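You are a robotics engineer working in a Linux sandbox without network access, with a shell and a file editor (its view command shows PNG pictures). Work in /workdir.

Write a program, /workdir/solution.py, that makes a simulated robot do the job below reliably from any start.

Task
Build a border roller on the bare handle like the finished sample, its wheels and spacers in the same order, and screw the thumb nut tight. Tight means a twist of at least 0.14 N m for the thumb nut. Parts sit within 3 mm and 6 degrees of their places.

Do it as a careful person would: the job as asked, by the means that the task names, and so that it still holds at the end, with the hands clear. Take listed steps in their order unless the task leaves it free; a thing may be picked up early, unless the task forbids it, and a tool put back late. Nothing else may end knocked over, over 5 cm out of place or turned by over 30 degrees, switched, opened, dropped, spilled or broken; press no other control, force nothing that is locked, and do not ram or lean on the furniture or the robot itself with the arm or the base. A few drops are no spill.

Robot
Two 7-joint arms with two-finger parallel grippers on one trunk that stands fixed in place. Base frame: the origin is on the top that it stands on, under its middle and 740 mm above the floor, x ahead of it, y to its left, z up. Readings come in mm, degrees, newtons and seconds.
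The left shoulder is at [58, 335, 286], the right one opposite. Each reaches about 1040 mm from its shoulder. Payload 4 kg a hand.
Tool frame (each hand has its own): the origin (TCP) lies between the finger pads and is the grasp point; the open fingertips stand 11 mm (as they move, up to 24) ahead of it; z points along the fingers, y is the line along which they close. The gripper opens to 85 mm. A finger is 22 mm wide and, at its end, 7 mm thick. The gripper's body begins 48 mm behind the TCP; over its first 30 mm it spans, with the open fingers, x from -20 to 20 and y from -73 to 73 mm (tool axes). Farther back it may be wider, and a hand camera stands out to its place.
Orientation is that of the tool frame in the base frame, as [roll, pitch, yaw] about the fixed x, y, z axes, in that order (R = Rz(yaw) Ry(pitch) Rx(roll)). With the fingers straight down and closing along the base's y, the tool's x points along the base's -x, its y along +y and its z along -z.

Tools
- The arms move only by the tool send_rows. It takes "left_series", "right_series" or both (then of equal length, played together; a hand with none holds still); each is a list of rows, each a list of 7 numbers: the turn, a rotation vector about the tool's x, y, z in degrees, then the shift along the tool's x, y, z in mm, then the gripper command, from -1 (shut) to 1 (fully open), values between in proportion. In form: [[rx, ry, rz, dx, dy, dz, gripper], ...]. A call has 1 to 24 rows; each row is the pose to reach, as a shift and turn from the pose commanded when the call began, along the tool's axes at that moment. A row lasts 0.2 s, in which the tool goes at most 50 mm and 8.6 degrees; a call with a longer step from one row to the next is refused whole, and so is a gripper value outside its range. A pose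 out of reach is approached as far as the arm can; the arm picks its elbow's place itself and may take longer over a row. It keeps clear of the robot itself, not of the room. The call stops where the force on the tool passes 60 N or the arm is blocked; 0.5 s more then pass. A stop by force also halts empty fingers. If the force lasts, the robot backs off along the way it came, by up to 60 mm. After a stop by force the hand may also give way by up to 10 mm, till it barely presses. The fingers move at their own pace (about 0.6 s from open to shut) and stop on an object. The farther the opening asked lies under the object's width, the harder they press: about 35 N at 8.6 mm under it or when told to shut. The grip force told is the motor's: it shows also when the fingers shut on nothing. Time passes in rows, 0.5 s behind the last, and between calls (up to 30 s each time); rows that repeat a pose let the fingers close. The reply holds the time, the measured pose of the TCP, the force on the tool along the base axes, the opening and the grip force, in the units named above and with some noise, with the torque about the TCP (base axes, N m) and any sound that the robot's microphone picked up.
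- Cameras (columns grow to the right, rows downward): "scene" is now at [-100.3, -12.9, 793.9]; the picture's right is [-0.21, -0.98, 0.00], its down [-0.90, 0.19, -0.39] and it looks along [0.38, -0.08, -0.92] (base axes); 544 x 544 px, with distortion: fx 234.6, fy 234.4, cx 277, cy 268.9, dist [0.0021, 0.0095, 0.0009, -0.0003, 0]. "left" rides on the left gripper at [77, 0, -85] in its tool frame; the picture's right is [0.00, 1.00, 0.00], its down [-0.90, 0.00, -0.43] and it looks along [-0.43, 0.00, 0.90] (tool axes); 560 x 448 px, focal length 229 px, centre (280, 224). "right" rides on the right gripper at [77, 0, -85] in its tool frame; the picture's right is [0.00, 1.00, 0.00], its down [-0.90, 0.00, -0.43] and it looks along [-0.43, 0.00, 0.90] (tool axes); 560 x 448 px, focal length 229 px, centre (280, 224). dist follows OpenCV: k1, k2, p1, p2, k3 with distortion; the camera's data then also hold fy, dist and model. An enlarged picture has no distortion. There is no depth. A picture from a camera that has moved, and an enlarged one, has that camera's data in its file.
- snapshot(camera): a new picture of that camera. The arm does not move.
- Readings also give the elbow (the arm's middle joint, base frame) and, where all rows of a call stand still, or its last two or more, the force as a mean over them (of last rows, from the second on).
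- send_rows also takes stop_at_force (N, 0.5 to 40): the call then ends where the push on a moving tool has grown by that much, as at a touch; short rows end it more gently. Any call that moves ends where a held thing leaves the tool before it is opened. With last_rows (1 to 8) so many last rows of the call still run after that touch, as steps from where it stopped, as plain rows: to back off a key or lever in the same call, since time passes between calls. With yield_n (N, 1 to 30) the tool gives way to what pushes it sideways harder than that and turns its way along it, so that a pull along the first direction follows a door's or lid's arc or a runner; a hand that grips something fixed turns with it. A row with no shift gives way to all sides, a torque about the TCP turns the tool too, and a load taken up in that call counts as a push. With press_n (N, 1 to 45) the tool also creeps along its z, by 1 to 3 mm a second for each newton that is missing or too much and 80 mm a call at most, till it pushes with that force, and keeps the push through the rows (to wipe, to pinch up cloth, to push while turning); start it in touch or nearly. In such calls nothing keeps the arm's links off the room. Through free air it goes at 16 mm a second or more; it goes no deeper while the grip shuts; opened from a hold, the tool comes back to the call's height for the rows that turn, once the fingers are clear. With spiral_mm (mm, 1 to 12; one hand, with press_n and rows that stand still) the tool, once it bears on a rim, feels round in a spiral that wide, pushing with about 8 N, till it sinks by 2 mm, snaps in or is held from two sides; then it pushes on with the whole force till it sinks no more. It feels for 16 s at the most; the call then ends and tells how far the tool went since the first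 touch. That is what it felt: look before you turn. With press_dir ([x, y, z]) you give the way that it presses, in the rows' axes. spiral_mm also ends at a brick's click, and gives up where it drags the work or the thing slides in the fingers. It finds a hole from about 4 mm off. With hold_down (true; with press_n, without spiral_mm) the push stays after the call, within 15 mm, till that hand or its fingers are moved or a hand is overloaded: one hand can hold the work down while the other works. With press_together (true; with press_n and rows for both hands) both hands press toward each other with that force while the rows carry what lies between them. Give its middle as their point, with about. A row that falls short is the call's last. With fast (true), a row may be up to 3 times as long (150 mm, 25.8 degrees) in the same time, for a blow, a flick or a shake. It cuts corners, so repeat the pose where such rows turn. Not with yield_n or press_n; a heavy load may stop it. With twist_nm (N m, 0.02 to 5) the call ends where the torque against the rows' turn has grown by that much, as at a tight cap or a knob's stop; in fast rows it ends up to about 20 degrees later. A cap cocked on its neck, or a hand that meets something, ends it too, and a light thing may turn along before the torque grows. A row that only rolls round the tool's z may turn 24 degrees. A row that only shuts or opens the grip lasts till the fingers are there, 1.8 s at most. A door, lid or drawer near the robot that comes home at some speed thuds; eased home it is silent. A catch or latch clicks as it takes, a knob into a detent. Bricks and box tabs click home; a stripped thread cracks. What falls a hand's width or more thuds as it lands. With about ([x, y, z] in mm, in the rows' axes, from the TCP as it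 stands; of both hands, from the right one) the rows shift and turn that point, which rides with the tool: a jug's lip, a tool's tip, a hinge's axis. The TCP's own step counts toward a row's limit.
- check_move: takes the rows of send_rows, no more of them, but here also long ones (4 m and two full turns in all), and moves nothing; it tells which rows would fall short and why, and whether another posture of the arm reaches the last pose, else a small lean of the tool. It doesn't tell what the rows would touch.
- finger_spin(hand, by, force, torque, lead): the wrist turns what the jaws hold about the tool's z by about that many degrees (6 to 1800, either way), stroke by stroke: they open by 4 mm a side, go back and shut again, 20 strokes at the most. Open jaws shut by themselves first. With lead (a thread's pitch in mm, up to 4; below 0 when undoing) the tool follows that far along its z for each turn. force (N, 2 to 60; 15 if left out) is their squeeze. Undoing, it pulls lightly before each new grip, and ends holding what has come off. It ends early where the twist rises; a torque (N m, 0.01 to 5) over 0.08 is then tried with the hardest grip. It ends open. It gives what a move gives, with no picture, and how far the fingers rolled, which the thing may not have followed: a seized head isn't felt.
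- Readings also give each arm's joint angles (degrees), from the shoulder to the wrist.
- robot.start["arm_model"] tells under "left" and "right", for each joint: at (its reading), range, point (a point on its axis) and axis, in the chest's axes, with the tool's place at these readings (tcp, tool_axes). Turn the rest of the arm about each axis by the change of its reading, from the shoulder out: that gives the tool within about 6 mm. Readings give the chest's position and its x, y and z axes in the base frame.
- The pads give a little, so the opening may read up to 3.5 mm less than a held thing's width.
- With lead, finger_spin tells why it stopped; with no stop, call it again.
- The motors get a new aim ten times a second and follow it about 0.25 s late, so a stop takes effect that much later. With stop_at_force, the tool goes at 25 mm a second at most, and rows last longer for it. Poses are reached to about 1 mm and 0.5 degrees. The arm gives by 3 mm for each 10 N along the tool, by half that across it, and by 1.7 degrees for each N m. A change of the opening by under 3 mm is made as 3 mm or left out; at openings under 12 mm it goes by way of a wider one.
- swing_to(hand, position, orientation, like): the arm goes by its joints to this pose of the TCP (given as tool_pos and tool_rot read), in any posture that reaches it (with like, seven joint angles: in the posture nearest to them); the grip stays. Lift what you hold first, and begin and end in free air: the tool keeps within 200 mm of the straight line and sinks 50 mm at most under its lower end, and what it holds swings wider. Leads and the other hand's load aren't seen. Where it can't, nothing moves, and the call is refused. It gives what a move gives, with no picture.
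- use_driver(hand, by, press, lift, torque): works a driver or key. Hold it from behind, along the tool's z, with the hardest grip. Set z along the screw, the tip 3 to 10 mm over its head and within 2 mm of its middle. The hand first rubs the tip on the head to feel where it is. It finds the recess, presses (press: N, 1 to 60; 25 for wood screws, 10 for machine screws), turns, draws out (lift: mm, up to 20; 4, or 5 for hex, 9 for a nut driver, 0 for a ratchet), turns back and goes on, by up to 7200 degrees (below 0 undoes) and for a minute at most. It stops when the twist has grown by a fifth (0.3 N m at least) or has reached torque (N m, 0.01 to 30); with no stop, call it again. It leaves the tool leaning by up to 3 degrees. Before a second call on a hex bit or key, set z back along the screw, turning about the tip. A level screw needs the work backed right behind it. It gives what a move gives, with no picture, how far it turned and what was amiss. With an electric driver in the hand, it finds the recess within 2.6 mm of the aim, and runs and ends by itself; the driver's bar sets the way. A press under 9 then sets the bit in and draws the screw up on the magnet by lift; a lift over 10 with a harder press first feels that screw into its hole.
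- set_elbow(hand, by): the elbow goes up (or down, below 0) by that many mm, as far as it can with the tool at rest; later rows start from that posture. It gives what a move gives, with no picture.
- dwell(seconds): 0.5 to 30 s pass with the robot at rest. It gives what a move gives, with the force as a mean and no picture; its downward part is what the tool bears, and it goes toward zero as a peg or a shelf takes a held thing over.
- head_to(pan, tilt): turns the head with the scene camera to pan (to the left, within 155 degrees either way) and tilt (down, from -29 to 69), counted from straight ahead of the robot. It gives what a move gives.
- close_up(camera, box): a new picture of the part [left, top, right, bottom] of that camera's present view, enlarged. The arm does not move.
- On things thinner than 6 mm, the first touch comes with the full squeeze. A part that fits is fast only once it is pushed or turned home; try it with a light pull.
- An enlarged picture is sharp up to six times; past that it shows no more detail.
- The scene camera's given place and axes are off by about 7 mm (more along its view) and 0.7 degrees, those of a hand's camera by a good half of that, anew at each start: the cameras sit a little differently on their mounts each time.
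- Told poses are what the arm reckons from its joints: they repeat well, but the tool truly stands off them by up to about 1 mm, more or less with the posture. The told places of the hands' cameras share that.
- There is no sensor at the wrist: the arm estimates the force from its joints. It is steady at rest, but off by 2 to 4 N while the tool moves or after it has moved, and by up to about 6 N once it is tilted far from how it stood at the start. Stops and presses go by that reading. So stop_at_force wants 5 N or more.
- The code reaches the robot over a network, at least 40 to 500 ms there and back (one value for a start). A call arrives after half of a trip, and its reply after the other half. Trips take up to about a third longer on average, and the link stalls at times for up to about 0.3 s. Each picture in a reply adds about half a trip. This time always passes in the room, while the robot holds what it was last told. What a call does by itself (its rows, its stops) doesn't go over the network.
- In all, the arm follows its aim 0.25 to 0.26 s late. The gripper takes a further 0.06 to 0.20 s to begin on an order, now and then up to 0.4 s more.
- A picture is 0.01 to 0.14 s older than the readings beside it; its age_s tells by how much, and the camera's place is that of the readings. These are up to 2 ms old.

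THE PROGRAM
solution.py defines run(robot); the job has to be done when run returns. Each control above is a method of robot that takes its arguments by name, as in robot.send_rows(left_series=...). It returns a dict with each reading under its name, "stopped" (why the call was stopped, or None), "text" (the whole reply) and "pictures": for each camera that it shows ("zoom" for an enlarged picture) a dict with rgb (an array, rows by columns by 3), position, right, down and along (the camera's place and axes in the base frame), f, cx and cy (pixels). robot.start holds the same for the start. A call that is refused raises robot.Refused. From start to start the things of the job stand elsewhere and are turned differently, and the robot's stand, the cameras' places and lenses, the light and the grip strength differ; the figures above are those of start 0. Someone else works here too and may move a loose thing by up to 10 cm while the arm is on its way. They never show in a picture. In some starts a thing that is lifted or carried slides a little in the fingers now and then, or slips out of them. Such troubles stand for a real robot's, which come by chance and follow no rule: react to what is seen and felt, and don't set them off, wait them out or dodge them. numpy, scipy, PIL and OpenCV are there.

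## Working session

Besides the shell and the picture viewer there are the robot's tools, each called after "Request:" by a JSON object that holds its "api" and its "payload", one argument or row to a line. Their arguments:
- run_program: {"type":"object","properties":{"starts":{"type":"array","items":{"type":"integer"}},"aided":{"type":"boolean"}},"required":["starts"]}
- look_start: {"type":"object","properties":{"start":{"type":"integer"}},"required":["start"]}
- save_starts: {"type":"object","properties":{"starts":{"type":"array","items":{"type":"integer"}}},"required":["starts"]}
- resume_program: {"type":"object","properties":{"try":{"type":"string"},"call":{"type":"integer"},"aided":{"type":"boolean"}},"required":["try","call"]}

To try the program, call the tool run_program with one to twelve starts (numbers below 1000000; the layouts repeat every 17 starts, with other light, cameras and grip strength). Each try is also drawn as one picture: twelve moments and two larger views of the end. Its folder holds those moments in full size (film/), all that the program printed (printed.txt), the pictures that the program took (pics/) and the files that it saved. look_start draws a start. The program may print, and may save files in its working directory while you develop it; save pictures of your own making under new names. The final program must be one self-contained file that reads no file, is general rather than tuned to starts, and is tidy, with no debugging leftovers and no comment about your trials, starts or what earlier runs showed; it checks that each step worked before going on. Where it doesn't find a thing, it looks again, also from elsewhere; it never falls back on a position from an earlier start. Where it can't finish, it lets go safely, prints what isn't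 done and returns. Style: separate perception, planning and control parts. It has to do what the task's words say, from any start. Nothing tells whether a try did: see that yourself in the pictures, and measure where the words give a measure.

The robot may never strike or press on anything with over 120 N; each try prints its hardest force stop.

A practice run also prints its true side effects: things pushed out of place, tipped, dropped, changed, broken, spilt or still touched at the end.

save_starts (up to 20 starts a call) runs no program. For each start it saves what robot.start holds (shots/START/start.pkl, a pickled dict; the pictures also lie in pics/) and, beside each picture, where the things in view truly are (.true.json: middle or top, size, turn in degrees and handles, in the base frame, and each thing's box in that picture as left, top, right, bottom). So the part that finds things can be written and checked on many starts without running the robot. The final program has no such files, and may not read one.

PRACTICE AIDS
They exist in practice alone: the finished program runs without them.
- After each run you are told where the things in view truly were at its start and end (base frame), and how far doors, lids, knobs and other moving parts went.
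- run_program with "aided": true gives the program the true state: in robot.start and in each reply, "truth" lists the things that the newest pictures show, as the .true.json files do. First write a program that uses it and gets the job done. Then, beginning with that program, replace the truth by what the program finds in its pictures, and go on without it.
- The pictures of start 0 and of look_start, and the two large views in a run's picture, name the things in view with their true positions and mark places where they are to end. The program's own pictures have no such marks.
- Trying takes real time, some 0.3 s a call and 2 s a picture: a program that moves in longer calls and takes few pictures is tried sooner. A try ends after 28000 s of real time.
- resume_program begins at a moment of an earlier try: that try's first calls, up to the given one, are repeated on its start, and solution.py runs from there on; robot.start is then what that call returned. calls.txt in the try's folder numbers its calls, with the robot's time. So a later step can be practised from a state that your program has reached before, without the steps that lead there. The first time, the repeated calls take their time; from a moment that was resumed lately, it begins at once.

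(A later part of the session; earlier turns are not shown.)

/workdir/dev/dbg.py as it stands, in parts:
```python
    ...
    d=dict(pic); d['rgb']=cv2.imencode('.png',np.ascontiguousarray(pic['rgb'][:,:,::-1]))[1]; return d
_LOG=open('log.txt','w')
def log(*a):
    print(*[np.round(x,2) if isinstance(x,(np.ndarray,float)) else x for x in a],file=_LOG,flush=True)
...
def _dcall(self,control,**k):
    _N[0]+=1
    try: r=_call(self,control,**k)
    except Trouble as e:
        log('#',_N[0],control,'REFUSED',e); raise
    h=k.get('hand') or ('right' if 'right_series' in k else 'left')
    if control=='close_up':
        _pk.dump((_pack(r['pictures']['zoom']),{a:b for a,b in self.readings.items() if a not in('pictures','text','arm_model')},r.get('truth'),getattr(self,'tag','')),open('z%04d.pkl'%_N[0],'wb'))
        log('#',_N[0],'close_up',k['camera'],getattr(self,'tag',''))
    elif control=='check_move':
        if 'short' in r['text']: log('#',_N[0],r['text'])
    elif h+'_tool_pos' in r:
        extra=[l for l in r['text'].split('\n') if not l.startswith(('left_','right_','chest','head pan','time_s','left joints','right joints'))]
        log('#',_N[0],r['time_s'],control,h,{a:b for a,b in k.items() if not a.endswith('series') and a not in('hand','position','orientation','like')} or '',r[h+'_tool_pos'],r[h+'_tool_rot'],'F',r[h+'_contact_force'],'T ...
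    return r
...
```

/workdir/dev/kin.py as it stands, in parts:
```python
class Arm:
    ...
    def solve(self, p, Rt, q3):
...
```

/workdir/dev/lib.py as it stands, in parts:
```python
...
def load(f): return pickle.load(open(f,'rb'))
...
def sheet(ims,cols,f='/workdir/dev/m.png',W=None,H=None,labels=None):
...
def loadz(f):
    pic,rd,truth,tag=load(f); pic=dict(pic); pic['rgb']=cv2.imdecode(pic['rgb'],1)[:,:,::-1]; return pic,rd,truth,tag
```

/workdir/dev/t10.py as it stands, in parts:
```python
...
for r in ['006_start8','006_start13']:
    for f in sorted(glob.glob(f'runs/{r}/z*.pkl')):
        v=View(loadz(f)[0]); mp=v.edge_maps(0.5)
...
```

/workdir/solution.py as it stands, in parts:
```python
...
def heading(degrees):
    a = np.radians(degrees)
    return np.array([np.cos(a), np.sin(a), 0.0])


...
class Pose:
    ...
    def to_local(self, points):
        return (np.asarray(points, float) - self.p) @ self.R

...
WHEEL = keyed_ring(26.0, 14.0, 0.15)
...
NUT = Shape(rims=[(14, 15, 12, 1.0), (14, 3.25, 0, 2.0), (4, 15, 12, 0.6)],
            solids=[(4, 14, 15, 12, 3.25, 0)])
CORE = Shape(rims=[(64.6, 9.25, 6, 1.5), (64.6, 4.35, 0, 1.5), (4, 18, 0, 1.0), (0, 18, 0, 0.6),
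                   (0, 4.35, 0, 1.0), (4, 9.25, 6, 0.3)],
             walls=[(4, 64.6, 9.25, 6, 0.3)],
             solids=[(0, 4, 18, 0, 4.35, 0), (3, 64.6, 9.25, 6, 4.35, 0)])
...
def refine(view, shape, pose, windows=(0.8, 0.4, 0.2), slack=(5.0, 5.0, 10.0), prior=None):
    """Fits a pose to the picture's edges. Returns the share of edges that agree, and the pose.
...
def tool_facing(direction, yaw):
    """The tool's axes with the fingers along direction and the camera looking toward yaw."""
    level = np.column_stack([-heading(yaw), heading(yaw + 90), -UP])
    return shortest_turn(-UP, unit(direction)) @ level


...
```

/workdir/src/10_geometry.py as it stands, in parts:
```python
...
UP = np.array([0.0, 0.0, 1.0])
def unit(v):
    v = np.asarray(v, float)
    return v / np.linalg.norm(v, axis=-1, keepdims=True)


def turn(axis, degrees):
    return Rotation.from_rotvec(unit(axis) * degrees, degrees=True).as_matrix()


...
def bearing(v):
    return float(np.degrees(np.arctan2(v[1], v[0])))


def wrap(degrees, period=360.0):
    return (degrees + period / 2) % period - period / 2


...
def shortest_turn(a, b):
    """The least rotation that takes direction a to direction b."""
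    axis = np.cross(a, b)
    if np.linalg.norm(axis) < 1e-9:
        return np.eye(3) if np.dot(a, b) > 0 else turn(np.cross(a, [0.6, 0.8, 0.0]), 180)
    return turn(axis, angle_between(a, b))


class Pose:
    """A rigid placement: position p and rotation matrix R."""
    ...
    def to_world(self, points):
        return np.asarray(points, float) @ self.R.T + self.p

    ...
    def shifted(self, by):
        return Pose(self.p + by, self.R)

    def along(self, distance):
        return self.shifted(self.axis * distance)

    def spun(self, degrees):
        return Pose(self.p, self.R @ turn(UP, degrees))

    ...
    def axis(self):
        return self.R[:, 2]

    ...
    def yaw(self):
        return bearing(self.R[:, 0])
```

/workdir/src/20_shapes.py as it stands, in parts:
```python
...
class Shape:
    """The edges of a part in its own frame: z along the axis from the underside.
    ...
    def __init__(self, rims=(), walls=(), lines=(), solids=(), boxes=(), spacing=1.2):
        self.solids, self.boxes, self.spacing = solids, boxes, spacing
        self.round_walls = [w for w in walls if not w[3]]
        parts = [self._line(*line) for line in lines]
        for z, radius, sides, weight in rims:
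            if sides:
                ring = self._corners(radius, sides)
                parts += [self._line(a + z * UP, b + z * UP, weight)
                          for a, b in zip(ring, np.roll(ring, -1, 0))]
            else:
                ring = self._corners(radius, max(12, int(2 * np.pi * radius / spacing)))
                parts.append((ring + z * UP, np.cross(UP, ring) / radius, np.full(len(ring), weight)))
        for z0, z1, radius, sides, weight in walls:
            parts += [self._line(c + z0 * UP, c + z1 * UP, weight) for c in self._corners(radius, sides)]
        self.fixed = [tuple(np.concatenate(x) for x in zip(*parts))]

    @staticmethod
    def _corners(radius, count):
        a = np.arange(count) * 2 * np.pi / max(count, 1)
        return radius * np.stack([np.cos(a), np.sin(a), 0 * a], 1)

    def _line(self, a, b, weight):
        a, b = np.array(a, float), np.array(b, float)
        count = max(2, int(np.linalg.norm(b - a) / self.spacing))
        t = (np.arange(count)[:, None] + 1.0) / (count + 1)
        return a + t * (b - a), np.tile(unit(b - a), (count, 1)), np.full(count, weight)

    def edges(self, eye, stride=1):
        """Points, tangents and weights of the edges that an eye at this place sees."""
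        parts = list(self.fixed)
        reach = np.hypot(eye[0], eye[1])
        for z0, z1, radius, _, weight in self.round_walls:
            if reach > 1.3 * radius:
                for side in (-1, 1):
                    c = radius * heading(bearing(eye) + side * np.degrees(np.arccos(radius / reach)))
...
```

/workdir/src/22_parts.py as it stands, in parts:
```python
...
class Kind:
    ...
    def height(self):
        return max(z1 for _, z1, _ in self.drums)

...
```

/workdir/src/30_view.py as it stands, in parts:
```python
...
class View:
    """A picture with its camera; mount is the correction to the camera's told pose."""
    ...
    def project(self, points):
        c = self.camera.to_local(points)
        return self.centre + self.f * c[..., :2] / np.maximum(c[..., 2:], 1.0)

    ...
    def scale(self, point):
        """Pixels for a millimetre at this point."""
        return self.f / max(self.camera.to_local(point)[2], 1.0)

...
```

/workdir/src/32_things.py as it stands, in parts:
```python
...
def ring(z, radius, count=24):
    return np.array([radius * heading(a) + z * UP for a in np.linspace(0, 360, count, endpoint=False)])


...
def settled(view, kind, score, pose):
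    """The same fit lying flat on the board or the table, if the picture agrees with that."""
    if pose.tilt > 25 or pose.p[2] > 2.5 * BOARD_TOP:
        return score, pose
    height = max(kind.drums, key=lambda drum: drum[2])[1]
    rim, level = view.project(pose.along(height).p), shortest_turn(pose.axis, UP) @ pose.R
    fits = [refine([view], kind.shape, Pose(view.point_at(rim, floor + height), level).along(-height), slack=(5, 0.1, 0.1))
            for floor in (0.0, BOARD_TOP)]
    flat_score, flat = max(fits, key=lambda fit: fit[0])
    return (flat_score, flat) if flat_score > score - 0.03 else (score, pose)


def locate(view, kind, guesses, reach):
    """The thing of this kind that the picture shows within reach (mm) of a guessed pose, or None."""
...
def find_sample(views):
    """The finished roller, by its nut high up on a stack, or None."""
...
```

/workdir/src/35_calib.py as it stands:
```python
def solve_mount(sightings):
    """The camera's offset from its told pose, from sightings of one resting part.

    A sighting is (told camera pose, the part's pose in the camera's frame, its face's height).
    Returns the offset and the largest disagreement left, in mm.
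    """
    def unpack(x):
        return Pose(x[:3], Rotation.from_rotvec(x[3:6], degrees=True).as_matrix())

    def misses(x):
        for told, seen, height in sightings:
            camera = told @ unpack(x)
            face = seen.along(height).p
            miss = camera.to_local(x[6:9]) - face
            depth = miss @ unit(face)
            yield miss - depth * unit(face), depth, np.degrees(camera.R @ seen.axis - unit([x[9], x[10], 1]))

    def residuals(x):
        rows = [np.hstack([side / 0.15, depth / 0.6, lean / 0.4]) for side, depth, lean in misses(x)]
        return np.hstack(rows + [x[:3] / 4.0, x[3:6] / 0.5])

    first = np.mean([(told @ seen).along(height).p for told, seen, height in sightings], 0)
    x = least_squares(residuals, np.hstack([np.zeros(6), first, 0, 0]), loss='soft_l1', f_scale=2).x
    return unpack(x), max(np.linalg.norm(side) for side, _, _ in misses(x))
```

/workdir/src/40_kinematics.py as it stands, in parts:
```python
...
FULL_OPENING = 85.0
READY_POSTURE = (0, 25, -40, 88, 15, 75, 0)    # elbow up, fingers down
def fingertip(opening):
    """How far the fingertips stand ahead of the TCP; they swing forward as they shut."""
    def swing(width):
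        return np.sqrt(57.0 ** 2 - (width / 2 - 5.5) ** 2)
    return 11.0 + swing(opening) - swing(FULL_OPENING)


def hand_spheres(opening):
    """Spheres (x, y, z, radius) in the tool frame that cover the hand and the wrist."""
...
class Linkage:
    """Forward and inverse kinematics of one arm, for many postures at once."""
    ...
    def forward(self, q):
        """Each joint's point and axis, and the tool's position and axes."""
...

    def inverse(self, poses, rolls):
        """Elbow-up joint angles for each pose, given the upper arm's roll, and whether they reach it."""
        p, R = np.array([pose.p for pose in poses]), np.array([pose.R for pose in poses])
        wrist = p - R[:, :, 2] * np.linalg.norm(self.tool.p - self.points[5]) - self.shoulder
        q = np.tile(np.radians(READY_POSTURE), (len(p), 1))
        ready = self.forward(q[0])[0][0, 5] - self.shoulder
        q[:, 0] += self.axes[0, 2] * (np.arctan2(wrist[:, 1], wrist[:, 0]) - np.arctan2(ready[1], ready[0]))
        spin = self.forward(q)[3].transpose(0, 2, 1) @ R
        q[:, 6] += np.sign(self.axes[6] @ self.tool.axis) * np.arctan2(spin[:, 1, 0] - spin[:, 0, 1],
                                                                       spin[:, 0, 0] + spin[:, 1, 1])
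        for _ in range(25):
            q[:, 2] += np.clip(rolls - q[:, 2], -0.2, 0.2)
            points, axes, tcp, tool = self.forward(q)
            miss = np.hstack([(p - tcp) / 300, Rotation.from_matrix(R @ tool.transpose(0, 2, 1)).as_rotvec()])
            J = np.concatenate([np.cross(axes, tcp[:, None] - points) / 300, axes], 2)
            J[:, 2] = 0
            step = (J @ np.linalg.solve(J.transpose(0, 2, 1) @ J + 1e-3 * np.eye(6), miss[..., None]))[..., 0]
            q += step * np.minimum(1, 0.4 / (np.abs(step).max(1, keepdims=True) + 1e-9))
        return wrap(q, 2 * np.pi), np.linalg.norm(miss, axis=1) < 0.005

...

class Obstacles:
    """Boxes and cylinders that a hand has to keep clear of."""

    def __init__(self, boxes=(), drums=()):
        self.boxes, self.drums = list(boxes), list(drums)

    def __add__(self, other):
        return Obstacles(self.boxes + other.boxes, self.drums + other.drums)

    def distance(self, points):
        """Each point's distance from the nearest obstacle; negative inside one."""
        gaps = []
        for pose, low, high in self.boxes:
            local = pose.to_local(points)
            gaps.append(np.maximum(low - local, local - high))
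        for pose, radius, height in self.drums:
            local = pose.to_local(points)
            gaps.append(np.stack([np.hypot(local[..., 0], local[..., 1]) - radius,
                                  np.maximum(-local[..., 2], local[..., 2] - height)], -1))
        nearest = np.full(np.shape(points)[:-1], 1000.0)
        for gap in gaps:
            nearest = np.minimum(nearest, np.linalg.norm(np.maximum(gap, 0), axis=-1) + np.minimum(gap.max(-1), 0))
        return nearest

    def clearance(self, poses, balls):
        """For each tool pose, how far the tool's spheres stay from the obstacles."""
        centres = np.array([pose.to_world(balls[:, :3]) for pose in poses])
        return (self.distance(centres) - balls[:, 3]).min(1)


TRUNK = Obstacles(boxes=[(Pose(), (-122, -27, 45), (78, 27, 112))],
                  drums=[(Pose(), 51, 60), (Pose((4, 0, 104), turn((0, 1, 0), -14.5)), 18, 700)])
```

```bash
cd /workdir; python3 - <<'E'
s=open('src/40_kinematics.py').read()
old=s[s.index("    def inverse(self"):s.index("class Obstacles:")]
new='''    def _step(self, q, p, R, free=np.ones(7)):
        """The least change of the joints that takes the tool toward a pose, and how far off it is."""
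        points, axes, tcp, tool = self.forward(q)
        miss = np.hstack([(p - tcp) / 300, Rotation.from_matrix(R @ tool.transpose(0, 2, 1)).as_rotvec()])
        J = np.concatenate([np.cross(axes, tcp[:, None] - points) / 300, axes], 2) * free[:, None]
        step = (J @ np.linalg.solve(J.transpose(0, 2, 1) @ J + 3e-4 * np.eye(6), miss[..., None]))[..., 0]
        return step * np.minimum(1, 0.4 / (np.abs(step).max(1, keepdims=True) + 1e-9)), np.linalg.norm(miss, axis=1)

    def inverse(self, poses, rolls):
        """Elbow-up joint angles for each pose, given the upper arm's roll, and whether they reach it."""
        p, R = np.array([pose.p for pose in poses]), np.array([pose.R for pose in poses])
        wrist = p - R[:, :, 2] * np.linalg.norm(self.tool.p - self.points[5]) - self.shoulder
        q = np.tile(np.radians(READY_POSTURE), (len(p), 1))
        ready = self.forward(q[0])[0][0, 5] - self.shoulder
        q[:, 0] += self.axes[0, 2] * (np.arctan2(wrist[:, 1], wrist[:, 0]) - np.arctan2(ready[1], ready[0]))
        spin = self.forward(q)[3].transpose(0, 2, 1) @ R
        q[:, 6] += np.sign(self.axes[6] @ self.tool.axis) * np.arctan2(spin[:, 1, 0] - spin[:, 0, 1],
                                                                       spin[:, 0, 0] + spin[:, 1, 1])
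        for _ in range(25):
            q[:, 2] += np.clip(rolls - q[:, 2], -0.2, 0.2)
            step, miss = self._step(q, p, R, free=np.arange(7) != 2)
            q += step
        return wrap(q, 2 * np.pi), miss < 0.005

    def follow(self, joints, path):
        """The joint angles that the arm takes along a path of rows; None if it loses the path."""
        q, track = np.radians([joints]), []
        for pose in path:
            for _ in range(3):
                step, miss = self._step(q, pose.p, pose.R)
                q = q + step
            if miss[0] > 0.005:
                return None
            track.append(q[0])
        return np.array(track)

    def bulk(self, joints):
        """The arm as an obstacle for the other arm."""
        points, _, tcp, _ = (x[0] for x in self.forward(np.radians(joints)))
        links = [(points[1] * [1, 1, 0], points[1], 55), (points[1], points[3], 55), (points[3], points[5], 55),
                 (points[5], points[6], 50), (points[6], tcp, 75)]
        return Obstacles(drums=[(Pose(a, shortest_turn(UP, b - a)), radius, np.linalg.norm(b - a)) for a, b, radius in links])

    def strain(self, q, surroundings):
        """What each posture costs; infinite if it will not do.

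        Good postures keep the joints off their ends, and the elbow ahead of the shoulder and in the clear.
        """
        spare = np.degrees(np.minimum(q - self.limits[:, 0], self.limits[:, 1] - q))
        points = self.forward(q)[0]
        t = np.linspace(0, 1, 7)[:, None]
        links = [points[:, None, a] + t * (points[:, None, b] - points[:, None, a]) for a, b in ((1, 3), (3, 5))]
        gap = surroundings.distance(np.concatenate(links, 1)).min(1) - 55
        elbow = points[:, 3] - self.shoulder
        outward = np.sign(self.shoulder[1]) * elbow[:, 1] - elbow[:, 0]
        cost = (np.maximum(0, 1 - spare / [25, 25, 25, 20, 25, 25, 50]) ** 2).sum(1) * 4
        cost += np.maximum(0, 1 - gap / 110) ** 2 * 4 + (np.degrees(q[:, 2]) / 45 + 1) ** 2 * 0.2
        cost += np.maximum(0, outward) / 50
        cost[(spare.min(1) < 4) | (spare[:, 6] < 8) | (gap < 25) | (outward > 90) | (elbow[:, 2] < 60)] = np.inf
        return cost

    def postures(self, poses, surroundings):
        """The best joint angles (degrees) for each pose, and their cost: infinite where there are none."""
        rolls = np.radians([-60, -45, -30, -10, 15])
        q, reached = self.inverse([pose for pose in poses for _ in rolls], np.tile(rolls, len(poses)))
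        cost = np.where(reached, self.strain(q, surroundings), np.inf).reshape(len(poses), len(rolls))
        return np.degrees(q.reshape(len(poses), len(rolls), 7)[np.arange(len(poses)), cost.argmin(1)]), cost.min(1)


'''
s=s.replace(old,new)
open('src/40_kinematics.py','w').write(s)
s=open('src/10_geometry.py').read()
s=s.replace('''        return bearing(self.R[:, 0])
''','''        return bearing(self.R[:, 0])

    def angle_to(self, other):
        return float(np.degrees(Rotation.from_matrix(self.R.T @ other.R).magnitude()))

    def upright(self):
        return Pose(self.p, shortest_turn(self.axis, UP) @ self.R)


def straight_path(waypoints, step=45.0, turn_step=8.0):
    """Poses along straight lines through the waypoints, at most a step apart; the first is left out."""
    path = []
    for start, goal in zip(waypoints, waypoints[1:]):
        rotation = Rotation.from_matrix(goal.R @ start.R.T).as_rotvec()
        count = int(np.ceil(max(np.linalg.norm(goal.p - start.p) / step, start.angle_to(goal) / turn_step, 1)))
        path += [Pose(start.p + t * (goal.p - start.p), Rotation.from_rotvec(t * rotation).as_matrix() @ start.R)
                 for t in np.arange(1, count + 1) / count]
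    return path
''')
open('src/10_geometry.py','w').write(s)
s=open('src/20_shapes.py').read()
s=s.replace('''        self.solids, self.boxes, self.spacing = solids, boxes, spacing
''','''        self.rims, self.walls, self.solids, self.boxes, self.spacing = rims, walls, solids, boxes, spacing
''')
s=s.replace('''    @staticmethod
    def _corners''','''    @staticmethod
    def stacked(layers, above=-1.0):
        """One shape of several (shape, height) on one axis, with only the edges above a height."""
        rims = [(z + rim[0], *rim[1:]) for shape, z in layers for rim in shape.rims if z + rim[0] > above]
        walls = [(max(z + wall[0], above), z + wall[1], *wall[2:]) for shape, z in layers for wall in shape.walls
                 if z + wall[1] > above]
        solids = [(z + solid[0], z + solid[1], *solid[2:]) for shape, z in layers for solid in shape.solids]
        return Shape(rims=rims, walls=walls, solids=solids)

    @staticmethod
    def _corners''')
open('src/20_shapes.py','w').write(s)
s=open('src/32_things.py').read()
s=s.replace("shortest_turn(pose.axis, UP) @ pose.R","pose.upright().R")
open('src/32_things.py','w').write(s)
E
cat > src/45_plans.py <<'E'
# ----------------------------------------------------------------------------
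# Planning: grasps, places and routes
# ----------------------------------------------------------------------------

CROSSING_HEIGHT = 116.0    # whatever stays above this clears an upright axle and the sample
FINGERS_DOWN = np.diag([-1.0, 1.0, -1.0])
PAD_HALF_WIDTH = 11.0


@dataclass
class Option:
    """A way to do something: where the tool works, where it comes in from, and what that costs."""
    cost: float
    pose: Pose
    entry: Pose
    opening: float = FULL_OPENING


def bulk(things):
    drums = [(thing.pose.along(z0), radius, z1 - z0) for thing in things for z0, z1, radius in thing.kind.drums]
    boxes = [(thing.pose, *box) for thing in things if thing.kind in (HANDLE, SAMPLE) for box in (GRIP_BOX, TANG_BOX)]
    return Obstacles(boxes, drums)


def ground(board):
    return Obstacles([(Pose(), (-2000, -2000, -50), (2000, 2000, 0)), (board, (*-BOARD_HALF, -5), (*BOARD_HALF, BOARD_TOP))])


def load_spheres(kind, pose):
    """Spheres (x, y, z, radius) that cover a thing in this pose."""
    balls = []
    for z0, z1, radius in kind.drums:
        half = (z1 - z0) / 2
        if half < radius:
            balls += [(*point, half) for point in ring(z0 + half, radius - half, 12)]
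        else:
            balls += [(0, 0, z, radius) for z in np.linspace(z0 + radius, z1 - radius, 8)]
    if kind is HANDLE:
        balls += [(x, y, 10, 10) for x in range(30, 145, 10) for y in (-3, 3)]
    balls = np.array(balls, float)
    return np.column_stack([pose.to_world(balls[:, :3]), balls[:, 3]])


def pinch(frame, width, lean):
    """The tool with the fingertips' lowest corner level with a frame, shutting along its y."""
    R = FINGERS_DOWN @ turn((0, 1, 0), lean)
    offset = 4.0 * np.sign(lean) * np.sign((FINGERS_DOWN @ turn((0, 1, 0), 10))[2, 0]) * -1
    rise = (PAD_HALF_WIDTH - abs(offset)) * abs(np.sin(np.radians(lean)))
    return frame @ Pose(rise * UP - R @ [offset, 0, fingertip(width)], R)


def grasps(thing):
    """The ways to take a thing."""
    kind, pose = thing.kind, thing.pose
    leans, spins = (0, 10, -10, 20, -20, 28, -28), np.arange(0, 360, 15)
    if kind is HANDLE:
        frames = [(abs(x - 72) / 30, (pose @ Pose((x, 0, 3))).spun(a)) for x in (72, 90) for a in (0, 180)]
    elif kind is CORE and pose.tilt > 45:
        level = Pose(pose.p, np.column_stack([np.cross(unit(np.cross(UP, pose.axis)), pose.axis),
                                              unit(np.cross(UP, pose.axis)), pose.axis]))
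        frames = [(0, level.along(kind.height - 27).spun(a)) for a in (0, 180)]
        leans = (48, -48, 58, -58, 68, -68, 76, -76)
    else:
        if kind.flats:
            spins = np.arange(0, 360, kind.period) + kind.period / 2 - 90
        foot = {CORE: kind.height - 26, WHEEL: 3.5, NUT: 4.0}.get(kind, 2.3)
        frames = [(0, pose.along(foot).spun(a)) for a in spins]
    options = []
    for (cost, frame), lean, (spare, extra) in itertools.product(frames, leans, ((18, 0), (9, 1.5))):
        tool = pinch(frame, kind.width, lean)
        if tool.axis[2] < -0.5:
            options.append(Option(cost + extra + abs(lean) / 6, tool, tool.along(-40), kind.width + spare))
    return options


def lifted(pose, balls, height):
    """The pose raised till none of the tool's spheres is under the height."""
    lowest = (pose.to_world(balls[:, :3])[:, 2] - balls[:, 3]).min()
    return pose.shifted(max(0.0, height - lowest) * UP)


def crowding(gap, least, ample):
    """The cost of coming this near to something."""
    return np.where(gap < least, np.inf, 5 * np.maximum(0, 1 - gap / ample) ** 2)


def rank(options, hand, floor, things, surroundings, width=None, most=40):
    """The options that the hand can carry out, the cheapest first.

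    floor, things and surroundings are obstacles: the first may be skimmed, the last is the robot itself.
    """
    for option in options:
        balls = hand_spheres(option.opening)
        shut = balls if width is None else hand_spheres(width)
        way = straight_path([option.entry, option.pose], step=15) + [option.entry, lifted(option.entry, balls, CROSSING_HEIGHT)]
        option.cost += (crowding(min(floor.clearance([option.pose], b)[0] for b in (balls, shut)), 0.8, 1.5)
                        + crowding(things.clearance(way, balls).min(), 1.5, 8)
                        + crowding(surroundings.clearance(way, balls).min(), 4, 25)
                        + hand.pose.angle_to(option.pose) / 120)
    options = sorted((option for option in options if np.isfinite(option.cost)), key=lambda option: option.cost)[:most]
    if options:
        ends = [pose for option in options for pose in (option.pose, option.entry)]
        for option, strain in zip(options, hand.linkage.postures(ends, surroundings)[1].reshape(-1, 2)):
            option.cost += strain.max()
    return sorted((option for option in options if np.isfinite(option.cost)), key=lambda option: option.cost)


def routes(start, goal, balls, height):
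    """Paths of rows from start to goal that cross above a height: the direct one, then detours."""
    high = [lifted(pose, balls, height) for pose in (start, goal)]
    rotation = Rotation.from_matrix(goal.R @ start.R.T).as_rotvec(degrees=True)
    middle = (high[0].p + high[1].p) / 2
    halfway = Rotation.from_rotvec(rotation / 2, degrees=True).as_matrix() @ start.R
    turns = [halfway] + ([turn(UP, 180) @ halfway] if abs(rotation[2]) > 90 else [])
    for R, aside in itertools.product(turns, (0, 70, 140)):
        across = straight_path([high[0], Pose(middle + [aside, 0, 0], R), high[1]], step=40, turn_step=7.5)
        yield straight_path([start, high[0]]) + [lifted(pose, balls, height) for pose in across] + [goal]


E
cat > src/50_control.py <<'E'
# ----------------------------------------------------------------------------
# Control
# ----------------------------------------------------------------------------

SWING_SAG = 50.0


class Trouble(Exception):
    """A step did not work out."""


class Rig:
    """The robot, its two hands and its latest readings."""

    def __init__(self, robot):
        self.robot, self.readings = robot, robot.start
        self.left, self.right = Hand(self, 'left'), Hand(self, 'right')

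    def call(self, control, **arguments):
        try:
            reply = getattr(self.robot, control)(**arguments)
        except self.robot.Refused as refusal:
            raise Trouble(f'{control} was refused: {refusal}') from None
        if 'left_tool_pos' in reply:
            self.readings = reply
        return reply

    def close_up(self, camera, box, mount=Pose()):
        box = [int(round(x)) for x in box]
        return View(self.call('close_up', camera=camera, box=box)['pictures']['zoom'], mount)

    def look_ahead(self, pan, tilt):
        self.call('head_to', pan=pan, tilt=tilt)
        size = np.array(self.robot.start['pictures']['scene']['rgb'].shape[1::-1])
        return self.close_up('scene', [*(0.2 * size), *(0.8 * size)])


class Hand:
    """One arm with its gripper and its camera."""

    def __init__(self, rig, name):
        self.rig, self.name = rig, name
        self.linkage = Linkage(rig.robot.start, name)
        self.opening = FULL_OPENING
        self.load = None    # the held thing, with its pose in the tool frame
        self.mount = Pose()
        self._lens = View(rig.robot.start['pictures'][name])
        self._eye = self.pose.inverse() @ self._lens.told

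    def _read(self, what):
        return self.rig.readings[f'{self.name}_{what}']

    @property
    def pose(self):
        return Pose(self._read('tool_pos'), Rotation.from_euler('xyz', self._read('tool_rot'), degrees=True).as_matrix())

    @property
    def joints(self):
        return np.array(self._read('joint angles'), float)

    @property
    def width(self):
        return float(self._read('grip_width'))

    @property
    def force(self):
        return np.array(self._read('contact_force'), float)

    @property
    def eye(self):
        """The camera's pose in the tool frame."""
        return self._eye @ self.mount

    @property
    def surroundings(self):
        """The rest of the robot."""
        other = self.rig.right if self is self.rig.left else self.rig.left
        return TRUNK + other.linkage.bulk(other.joints)

    @property
    def spheres(self):
        balls = hand_spheres(min(self.width, FULL_OPENING))
        return np.vstack([balls, load_spheres(self.load.kind, self.load.pose)]) if self.load else balls

    def _send(self, origin, poses, **options):
        steps = [origin.inverse() @ pose for pose in poses]
        rows = [[*Rotation.from_matrix(step.R).as_rotvec(degrees=True), *step.p, 2 * self.opening / FULL_OPENING - 1]
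                for step in steps]
        return self.rig.call('send_rows', **{f'{self.name}_series': np.array(rows).tolist()}, **options)

    def move(self, *waypoints, step=45.0, **options):
        """Goes straight through the waypoints; returns why it stopped early, or None."""
        path = [self.pose] + straight_path([self.pose, *waypoints], step)
        for first in range(0, len(path) - 1, 24):
            stopped = self._send(path[first], path[first + 1:first + 25], **options)['stopped']
            if stopped:
                return stopped
        return None

    def go(self, *waypoints, step=45.0, within=3.0):
        """Moves through free air, and makes sure that the hand got there."""
        for attempt in range(4):
            stopped = self.move(*waypoints[-1 if attempt else 0:], step=step)
            if stopped:
                raise Trouble(f'the {self.name} hand {stopped}')
            if self.miss(waypoints[-1]) <= within:
                return
        if self.miss(waypoints[-1]) > max(within, 1.0):
            raise Trouble(f'the {self.name} hand fell short of its goal')

    def miss(self, goal):
        """How far the hand is from a pose, in mm; a degree counts as one."""
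        return max(np.linalg.norm(self.pose.p - goal.p), self.pose.angle_to(goal))

    def grip(self, opening):
        self.opening = float(np.clip(opening, 0, FULL_OPENING))
        self._send(Pose(), [Pose()] * 3)

    def route(self, goal, then=(), height=CROSSING_HEIGHT):
        """A path of rows to the goal that suits the arm, also for the poses that come after; or None."""
        balls, surroundings = self.spheres, self.surroundings
        least = min(12.0, surroundings.clearance([self.pose, goal], balls).min() - 1)
        for path in routes(self.pose, goal, balls, height):
            if surroundings.clearance(path, balls).min() > least:
                track = self.linkage.follow(self.joints, path + straight_path([goal, *then]))
                if track is not None and np.isfinite(self.linkage.strain(track, surroundings)).all():
                    return path
        return None

    def swing(self, goal, then=()):
        """Goes by the joints to a place over the goal, in the posture that suits the last pose best."""
        above = lifted(goal, self.spheres, CROSSING_HEIGHT + SWING_SAG)
        joints, strain = self.linkage.postures([[goal, *then][-1]], self.surroundings)
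        track = self.linkage.follow(joints[0], straight_path([*then[::-1], goal, above]))
        if track is None or not np.isfinite(strain[0]):
            raise Trouble(f'the {self.name} hand cannot reach {np.round(goal.p)}')
        self.move(lifted(self.pose, self.spheres, CROSSING_HEIGHT + SWING_SAG))
        self.rig.call('swing_to', hand=self.name, position=above.p.tolist(), like=np.degrees(track[-1]).tolist(),
                      orientation=Rotation.from_matrix(above.R).as_euler('xyz', degrees=True).tolist())

    def travel(self, goal, then=(), height=CROSSING_HEIGHT, within=3.0):
        """Takes the hand over the things on the table to a pose, ready to go on through the poses in then."""
        path = self.route(goal, then, height)
        if path is None:
            self.swing(goal, then)
        self.go(*(path or [goal]), within=within)

    def look(self, point, half):
        """An enlarged picture that reaches half (mm) round the point."""
        lens = self._lens
        lens.camera = self.pose @ self.eye
        reach = np.clip(half * lens.scale(point) / lens.size[1], 1 / 13, 1 / 2) * lens.size
        middle = np.clip(lens.project(point) + 0.5, reach, lens.size - reach)
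        return self.rig.close_up(self.name, [*(middle - reach), *(middle + reach)], self.mount)


E
python3 - <<'E'
exec(open('/workdir/dev/lib.py').read())
for lean in (0,20,-20):
    t=pinch(Pose(),34,lean); print(lean,t.p,t.axis,t.to_world([[-11,0,fingertip(34)],[11,0,fingertip(34)]]))
print((FINGERS_DOWN @ turn((0, 1, 0), 10))[2, 0])
E
```

```text
0 [ 0.    0.   23.47] [ 0.  0. -1.] [[ 11.   0.   0.]
 [-11.   0.   0.]]
20 [ 4.27  0.   25.82] [-0.34  0.   -0.94] [[  6.58   0.     0.  ]
 [-14.1    0.     7.52]]
-20 [-4.27  0.   25.82] [ 0.34  0.   -0.94] [[14.1   0.    7.52]
 [-6.58  0.    0.  ]]
0.17364817766693033
```

```bash
cd /workdir; python3 - <<'E'
s=open('src/45_plans.py').read()
s=s.replace("    offset = 4.0 * np.sign(lean) * np.sign((FINGERS_DOWN @ turn((0, 1, 0), 10))[2, 0]) * -1\n","    offset = -4.0 * np.sign(lean)\n")
s+='''def free_places(board, kind, obstacles, yaws, margin=12.0):
    """Upright poses on the board for a thing, each with the room that is left round it."""
    balls = load_spheres(kind, Pose())
    steps = [np.arange(-half + 30, half - 29, 15) for half in BOARD_HALF]
    poses = [Pose(board.to_world([u, v, BOARD_TOP])).spun(yaw) for u, v, yaw in itertools.product(*steps, yaws)]
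    on_board = [(np.abs(board.to_local(pose.to_world(balls[:, :3]))[:, :2]) + balls[:, 3:] < BOARD_HALF - margin).all()
                for pose in poses]
    poses = list(itertools.compress(poses, on_board))
    return list(zip(poses, obstacles.clearance(poses, balls)))


'''
open('src/45_plans.py','w').write(s)
s=open('src/35_calib.py').read()
s=s.replace('''def solve_mount(sightings):
    """The camera's offset from its told pose, from sightings of one resting part.

    A sighting is (told camera pose, the part's pose in the camera's frame, its face's height).
    Returns the offset and the largest disagreement left, in mm.
    """''','''def solve_mount(sightings, height):
    """The camera's offset from its told pose, from sightings of one point at a known height.

    A sighting is (told camera pose, the point in the camera's frame).
    Returns the offset, the point, and the largest disagreement left, in mm.
    """''')
s=s[:s.index("    def misses(x):")]+'''    def misses(x):
        for told, seen in sightings:
            miss = (told @ unpack(x)).to_local(x[6:]) - seen
            depth = miss @ unit(seen)
            yield miss - depth * unit(seen), depth * (150 / np.linalg.norm(seen)) ** 2

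    def residuals(x):
        rows = [np.append(side / 0.2, depth / 1.0) for side, depth in misses(x)]
        return np.hstack(rows + [x[:3] / 4.0, x[3:6] / 0.5, (x[8] - height) / 0.5])

    first = np.mean([told.to_world(seen) for told, seen in sightings], 0)
    x = least_squares(residuals, np.hstack([np.zeros(6), first]), loss='soft_l1', f_scale=2).x
    return unpack(x), x[6:], max(np.linalg.norm(side) for side, _ in misses(x))


'''
open('src/35_calib.py','w').write(s)
E
cat > src/60_job.py <<'E'
# ----------------------------------------------------------------------------
# The job
# ----------------------------------------------------------------------------

HOLDER_REST = Pose((380, -470, 300), tool_facing(-UP, -60))


def aiming(point, offset, R):
    """The tool pose with these axes that has the point at this offset in its own frame."""
    return Pose(point - R @ offset, R)


class Job:
    """The left hand builds; the right hand holds the handle while the nut is tightened."""

    def __init__(self, robot):
        self.rig = Rig(robot)
        self.hand, self.holder = self.rig.left, self.rig.right
        self.board = self.sample = self.handle = None
        self.loose = []

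    # Looking round

    def find_board(self):
        for pan, tilt in ((0, 62), (15, 55), (-15, 55)):
            self.board = find_board(self.rig.look_ahead(pan, tilt))
            if self.board:
                return
            self.hand.travel(Pose((380, 400, 300), tool_facing(-UP, 60)))
        raise Trouble('the parts board is not in sight')

    def overviews(self, shift=0.0):
        views = []
        for u in np.linspace(300, -320, 5):
            middle = self.board.to_world([u + shift, 30, 10])
            self.hand.travel(aiming(middle, (20, 0, 290), tool_facing(-UP, self.board.yaw)))
            self.rig.tag = 'survey'  # DBG
            views.append(self.hand.look(middle, 145))
        return views

    def calibrate(self):
        top = self.sample.pose.along(SAMPLE.height).p
        sightings = []
        for yaw, offset in ((90, (40, 80, 190)), (0, (15, 0, 45)), (90, (15, 0, 45)), (180, (15, 0, 45)),
                            (270, (15, 0, 45)), (225, (-20, -80, 150))):
            self.hand.travel(aiming(top, offset, tool_facing(-UP, yaw)))
            self.rig.tag = 'calib'  # DBG
            view = self.hand.look(top - 8 * UP, 36)
            seen = locate(view, SAMPLE, [Pose(top).along(-SAMPLE.height)], 14)
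            log('calib', seen and (round(seen.score, 2), seen.pose.along(97).p, seen.pose.tilt))  # DBG
            if seen:
                sightings.append((view.told, view.camera.to_local(seen.pose.along(SAMPLE.height).p)))
        self.hand.mount, top, miss = solve_mount(sightings, BOARD_TOP + SAMPLE.height)
        log('mount', self.hand.mount.p, Rotation.from_matrix(self.hand.mount.R).as_rotvec(degrees=True), top, miss)  # DBG
        self.sample.pose = Pose(top, self.sample.pose.upright().R).along(-SAMPLE.height)

    def read_sample(self):
        middle = self.sample.pose.along(45).p
        for aside in (0, -50):
            yaw = bearing(middle - self.board.p) - aside
            self.hand.travel(aiming(middle, (-40, 0, 150), tool_facing(heading(yaw) * 0.6 - UP, yaw)))
            self.rig.tag = 'order'  # DBG
            self.hand.look(middle, 60)

    def build(self):
        self.holder.travel(HOLDER_REST)
        self.find_board()
        views = self.overviews()
        self.sample = find_sample(views)
        self.calibrate()
        self.read_sample()
        for view in views:
            view.camera = view.told @ self.hand.mount
        self.board = refine(views, BOARD, self.board, windows=(12, 6, 3, 1.5), slack=(30, 0.1, 0.1))[1]
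        log('board', self.board.p, self.board.yaw)  # DBG


def run(robot):
    Job(robot).build()
E
cat > dev/mk.sh <<'E'
#!/bin/bash
# mk.sh: debug build;  mk.sh final: clean build;  further files are appended to a debug build
cd /workdir
if [ "$1" = final ]; then cat src/*.py | grep -v '# DBG$' > solution.py
else cat src/*.py dev/dbg.py "$@" > solution.py; fi
python3 -c "import ast;ast.parse(open('solution.py').read())"
E
python3 - <<'E'
s=open('/workdir/dev/dbg.py').read()
s=s.replace("{a:b for a,b in self.readings.items() if a not in('pictures','text','arm_model')},r.get('truth')","dict({a:b for a,b in self.readings.items() if a not in('pictures','text','arm_model')},mount=(self.left.mount.p,self.left.mount.R)),r.get('truth')")
s=s.replace("_LOG=open('log.txt','w')","_LOG=open('log.txt','w'); np.set_printoptions(precision=2,suppress=True,linewidth=200,legacy='1.25')")
open('/workdir/dev/dbg.py','w').write(s)
E
dev/mk.sh
```

```text
(no output)
```

Request:
{"api": "run_program", "payload": {
  "starts": [6,8,13,3],
  "aided": true
}}

```text
start 6: the program ran to its end; ended at 57 s after 31 calls; force stops 0; side effects: none; picture: runs/007_start6/film.png
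truly, at the start (base frame, mm): roller handle middle [317.0, 107.0, 54.0], turned -147.0 degrees; roller core middle [367.0, 39.0, 40.0], turned 118.0 degrees; pink pattern wheel middle [582.0, 258.0, 15.0], turned -137.0 degrees; black spacer middle [134.0, -28.0, 13.0], turned -98.0 degrees; green pattern wheel middle [243.0, -163.0, 15.0], turned -122.0 degrees; black spacer middle [592.0, 159.0, 13.0], turned -32.0 degrees; yellow pattern wheel middle [172.0, 89.0, 7.0], turned 67.0 degrees; end collar middle [123.0, -200.0, 5.0], turned 147.0 degrees; thumb nut middle [448.0, 88.0, 15.0], turned -148.0 degrees; sample roller middle [486.0, 267.0, 56.0], turned 45.0 degrees; green t-shirt middle [416.0, 421.0, 23.0], its own corners (two of the hem, then the upper outer ends) [[493.0, 372.0, 2.0], [485.0, 464.0, 15.0], [439.0, 523.0, 11.0], [369.0, 325.0, 1.0]], the middle of its top edge [364.0, 520.0, 14.0], 24% lying open; roller parts board middle [371.0, 67.0, 4.0], turned 45.0 degrees; lantern post middle [613.0, 542.0, 65.0], turned 45.0 degrees; lantern post middle [574.0, 581.0, 65.0], turned 45.0 degrees; lantern post middle [653.0, 582.0, 65.0], turned 45.0 degrees; lantern post middle [614.0, 621.0, 65.0], turned 45.0 degrees
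truly, at the end (base frame, mm): roller handle middle [317.0, 107.0, 54.0], turned -147.0 degrees; roller core middle [367.0, 39.0, 40.0], turned 118.0 degrees; pink pattern wheel middle [582.0, 258.0, 15.0], turned -137.0 degrees; black spacer middle [134.0, -28.0, 13.0], turned -98.0 degrees; green pattern wheel middle [243.0, -163.0, 15.0], turned -122.0 degrees; black spacer middle [592.0, 159.0, 13.0], turned -32.0 degrees; yellow pattern wheel middle [172.0, 89.0, 7.0], turned 67.0 degrees; end collar middle [123.0, -200.0, 5.0], turned 147.0 degrees; thumb nut middle [448.0, 88.0, 15.0], turned -148.0 degrees; sample roller middle [486.0, 267.0, 56.0], turned 45.0 degrees; roller parts board middle [371.0, 67.0, 4.0], turned 45.0 degrees; green t-shirt middle [416.0, 421.0, 23.0], its own corners (two of the hem, then the upper outer ends) [[493.0, 372.0, 2.0], [485.0, 464.0, 15.0], [439.0, 523.0, 11.0], [369.0, 325.0, 1.0]], the middle of its top edge [364.0, 520.0, 14.0], 24% lying open; lantern post middle [613.0, 542.0, 65.0], turned 45.0 degrees

start 8: the program ran to its end; ended at 52 s after 30 calls; force stops 0; side effects: none; picture: runs/007_start8/film.png
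truly, at the start (base frame, mm): roller handle middle [217.0, 79.0, 53.0], turned 155.0 degrees; roller core middle [407.0, -7.0, 40.0], turned 87.0 degrees; pink pattern wheel middle [509.0, 120.0, 15.0], turned -70.0 degrees; black spacer middle [212.0, -43.0, 13.0], turned 22.0 degrees; green pattern wheel middle [122.0, -9.0, 12.0], turned -126.0 degrees; black spacer middle [609.0, 215.0, 13.0], turned 131.0 degrees; yellow pattern wheel middle [287.0, -125.0, 15.0], turned -35.0 degrees; end collar middle [131.0, -125.0, 13.0], turned -88.0 degrees; thumb nut middle [635.0, 164.0, 15.0], turned 115.0 degrees; sample roller middle [489.0, 253.0, 56.0], turned 43.0 degrees; roller parts board middle [367.0, 58.0, 4.0], turned 43.0 degrees; green t-shirt middle [416.0, 422.0, 23.0], its own corners (two of the hem, then the upper outer ends) [[493.0, 373.0, 2.0], [485.0, 464.0, 15.0], [439.0, 523.0, 11.0], [369.0, 325.0, 1.0]], the middle of its top edge [364.0, 521.0, 14.0], 24% lying open; lantern post middle [613.0, 542.0, 65.0], turned 45.0 degrees; lantern post middle [574.0, 581.0, 65.0], turned 45.0 degrees; lantern post middle [653.0, 582.0, 65.0], turned 45.0 degrees; lantern post middle [614.0, 621.0, 65.0], turned 45.0 degrees
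truly, at the end (base frame, mm): roller handle middle [217.0, 79.0, 53.0], turned 155.0 degrees; roller core middle [407.0, -7.0, 40.0], turned 87.0 degrees; pink pattern wheel middle [509.0, 120.0, 15.0], turned -70.0 degrees; black spacer middle [212.0, -43.0, 13.0], turned 22.0 degrees; green pattern wheel middle [122.0, -9.0, 12.0], turned -126.0 degrees; black spacer middle [609.0, 215.0, 13.0], turned 131.0 degrees; yellow pattern wheel middle [287.0, -125.0, 15.0], turned -35.0 degrees; end collar middle [131.0, -125.0, 13.0], turned -88.0 degrees; thumb nut middle [635.0, 164.0, 15.0], turned 115.0 degrees; sample roller middle [489.0, 253.0, 56.0], turned 43.0 degrees; roller parts board middle [367.0, 58.0, 4.0], turned 43.0 degrees; green t-shirt middle [416.0, 422.0, 23.0], its own corners (two of the hem, then the upper outer ends) [[493.0, 373.0, 2.0], [485.0, 464.0, 15.0], [439.0, 523.0, 11.0], [369.0, 325.0, 1.0]], the middle of its top edge [364.0, 521.0, 14.0], 24% lying open

start 13: the program ran to its end; ended at 49 s after 29 calls; force stops 0; side effects: none; picture: runs/007_start13/film.png
truly, at the start (base frame, mm): roller handle middle [342.0, 123.0, 54.0], turned 45.0 degrees; roller core middle [157.0, 67.0, 13.0], turned 62.0 degrees; pink pattern wheel middle [552.0, 119.0, 15.0], turned -3.0 degrees; black spacer middle [187.0, -69.0, 13.0], turned 159.0 degrees; green pattern wheel middle [181.0, -222.0, 13.0], turned -73.0 degrees; black spacer middle [585.0, 255.0, 13.0], turned 148.0 degrees; yellow pattern wheel middle [308.0, -20.0, 15.0], turned -100.0 degrees; end collar middle [139.0, -141.0, 13.0], turned -94.0 degrees; thumb nut middle [465.0, 35.0, 15.0], turned -43.0 degrees; sample roller middle [486.0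, 267.0, 56.0], turned 45.0 degrees; green t-shirt middle [416.0, 422.0, 23.0], its own corners (two of the hem, then the upper outer ends) [[493.0, 373.0, 2.0], [485.0, 464.0, 15.0], [439.0, 523.0, 11.0], [369.0, 325.0, 1.0]], the middle of its top edge [364.0, 521.0, 14.0], 24% lying open; roller parts board middle [371.0, 67.0, 4.0], turned 45.0 degrees; lantern post middle [613.0, 542.0, 65.0], turned 45.0 degrees; lantern post middle [574.0, 581.0, 65.0], turned 45.0 degrees
truly, at the end (base frame, mm): roller handle middle [342.0, 123.0, 54.0], turned 45.0 degrees; roller core middle [157.0, 67.0, 13.0], turned 62.0 degrees; pink pattern wheel middle [552.0, 119.0, 15.0], turned -3.0 degrees; black spacer middle [187.0, -69.0, 13.0], turned 159.0 degrees; green pattern wheel middle [181.0, -222.0, 13.0], turned -73.0 degrees; black spacer middle [585.0, 255.0, 13.0], turned 148.0 degrees; yellow pattern wheel middle [308.0, -20.0, 15.0], turned -100.0 degrees; end collar middle [139.0, -141.0, 13.0], turned -94.0 degrees; thumb nut middle [465.0, 35.0, 15.0], turned -43.0 degrees; sample roller middle [486.0, 267.0, 56.0], turned 45.0 degrees; roller parts board middle [371.0, 67.0, 4.0], turned 45.0 degrees; green t-shirt middle [416.0, 422.0, 23.0], its own corners (two of the hem, then the upper outer ends) [[493.0, 373.0, 2.0], [485.0, 464.0, 15.0], [439.0, 523.0, 11.0], [369.0, 325.0, 1.0]], the middle of its top edge [364.0, 521.0, 14.0], 24% lying open; lantern post middle [613.0, 542.0, 65.0], turned 45.0 degrees

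start 3: the program ran to its end; ended at 53 s after 29 calls; force stops 0; side effects: none; picture: runs/007_start3/film.png
truly, at the start (base frame, mm): roller handle middle [283.0, 87.0, 54.0], turned 39.0 degrees; roller core middle [131.0, 29.0, 32.0], turned -115.0 degrees; pink pattern wheel middle [532.0, 106.0, 15.0], turned 137.0 degrees; black spacer middle [33.0, -186.0, 5.0], turned 41.0 degrees; green pattern wheel middle [170.0, -112.0, 15.0], turned 173.0 degrees; black spacer middle [546.0, 225.0, 13.0], turned 179.0 degrees; yellow pattern wheel middle [364.0, -83.0, 15.0], turned 31.0 degrees; end collar middle [109.0, -223.0, 9.0], turned -64.0 degrees; thumb nut middle [462.0, -7.0, 9.0], turned -98.0 degrees; sample roller middle [450.0, 231.0, 56.0], turned 45.0 degrees; green t-shirt middle [381.0, 386.0, 23.0], its own corners (two of the hem, then the upper outer ends) [[458.0, 337.0, 2.0], [450.0, 429.0, 15.0], [404.0, 488.0, 11.0], [334.0, 290.0, 1.0]], the middle of its top edge [328.0, 485.0, 14.0], 24% lying open; lantern post middle [578.0, 507.0, 65.0], turned 45.0 degrees; roller parts board middle [336.0, 32.0, 4.0], turned 45.0 degrees; lantern post middle [539.0, 546.0, 65.0], turned 45.0 degrees; lantern post middle [617.0, 547.0, 65.0], turned 45.0 degrees; lantern post middle [578.0, 586.0, 65.0], turned 45.0 degrees
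truly, at the end (base frame, mm): roller handle middle [283.0, 87.0, 54.0], turned 39.0 degrees; roller core middle [131.0, 29.0, 32.0], turned -115.0 degrees; pink pattern wheel middle [532.0, 106.0, 15.0], turned 137.0 degrees; black spacer middle [33.0, -186.0, 5.0], turned 41.0 degrees; green pattern wheel middle [170.0, -112.0, 15.0], turned 173.0 degrees; black spacer middle [546.0, 225.0, 13.0], turned 179.0 degrees; yellow pattern wheel middle [364.0, -83.0, 15.0], turned 31.0 degrees; end collar middle [109.0, -223.0, 9.0], turned -64.0 degrees; thumb nut middle [462.0, -7.0, 9.0], turned -98.0 degrees; sample roller middle [450.0, 231.0, 56.0], turned 45.0 degrees; roller parts board middle [336.0, 32.0, 4.0], turned 45.0 degrees; green t-shirt middle [381.0, 386.0, 23.0], its own corners (two of the hem, then the upper outer ends) [[458.0, 337.0, 2.0], [450.0, 429.0, 15.0], [404.0, 488.0, 11.0], [334.0, 290.0, 1.0]], the middle of its top edge [328.0, 485.0, 14.0], 24% lying open; lantern post middle [578.0, 507.0, 65.0], turned 45.0 degrees
```

```bash
cd /workdir; for s in 6 8 13 3; do grep -v '^#' runs/007_start$s/log.txt; done; grep -E 'swing' runs/007_start*/log.txt | cut -c1-220; cat > dev/show.py <<'E'
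exec(open('/workdir/dev/lib.py').read())
# show.py tag-regex cols W run...
import re
tag,cols,W=sys.argv[1],int(sys.argv[2]),int(sys.argv[3]); ims=[];lb=[]
for r in sys.argv[4:]:
    for f in sorted(glob.glob(f'runs/{r}/z*.pkl')):
        pic,rd,tr,t=loadz(f)
        if re.search(tag,f[-8:-4]+' '+t): ims.append(pic['rgb'][:,:,::-1]); lb.append(f[5:-4].replace('start','')+' '+t)
sheet(ims,cols,W=W,H=W*4//5,labels=lb)
E
python3 dev/show.py 'order' 4 400 '007_*'
```

```text
calib (0.84, array([441.73, 214.88, 104.82]), 0.47081149571740377)
calib (0.86, array([434.35, 223.72, 104.22]), 0.4308938111827754)
calib (0.88, array([441.71, 216.42, 103.99]), 0.4534528936089215)
calib None
calib None
calib None
mount [0.22 5.79 2.36] [-0.49 -0.11  0.09] [441.75 223.67 105.  ] 0.02
board [369.86  67.38  -0.03] 45.0
calib (0.76, array([447.14, 211.49, 106.62]), 0.17763058460051376)
calib (0.82, array([442.33, 206.88, 106.45]), 0.03695986412440362)
calib (0.81, array([447.08, 211.38, 106.49]), 0.19918985907491346)
calib (0.83, array([442.9 , 215.74, 106.42]), 0.033651130370610065)
calib (0.82, array([438.17, 211.61, 106.41]), 0.03775824460466278)
calib (0.79, array([439.63, 214.94, 106.65]), 0.06805761404485883)
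mount [ 4.16 -0.35  1.38] [ 0.04  0.11 -0.14] [442.6  211.39 105.03] 0.18
board [363.19  56.43  -0.01] 42.97
calib (0.83, array([447.86, 224.02, 103.55]), 0.49362694725297573)
calib (0.89, array([444.5 , 216.27, 103.97]), 0.3955815018749856)
calib (0.86, array([446.96, 224.21, 104.1 ]), 0.43239519917669145)
calib (0.9, array([438.79, 226.79, 104.13]), 0.2678053519106153)
calib (0.87, array([436.27, 218.9 , 104.2 ]), 0.3839042021384392)
calib (0.82, array([435.55, 223.71, 104.99]), 0.017411655887417693)
mount [ 4.6  -2.14 -1.91] [-0.02  0.28  0.26] [441.62 221.54 104.99] 0.09
board [370.48  65.65  -0.03] 44.98
calib (0.84, array([410.34, 191.01, 100.11]), 0.42563422991564365)
calib (0.82, array([411.97, 184.73,  99.4 ]), 0.3933944339597945)
calib (0.86, array([410.76, 191.76,  99.53]), 0.33563480278500935)
calib (0.88, array([404.05, 190.69,  99.25]), 0.49918283553087134)
calib (0.85, array([405.01, 183.71,  99.2 ]), 0.46911682760579676)
calib (0.84, array([403.89, 186.79,  98.64]), 0.46092211117295584)
mount [ 3.64 -1.84 -6.85] [-0.26 -0.29 -0.08] [407.98 187.74 104.94] 0.18
board [335.46  33.54   0.01] 45.55
runs/007_start6/log.txt:# 11 19.8 swing_to left  [241.5, -22.4, 299.3] [-179.9, 0.1, -134.8] F [-0.7, -0.3, 1.1] T [0.13, -0.15, 0.11] w 85.2 0.1 q [30, 18, -43, 92, 13, 75, 59] 
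```

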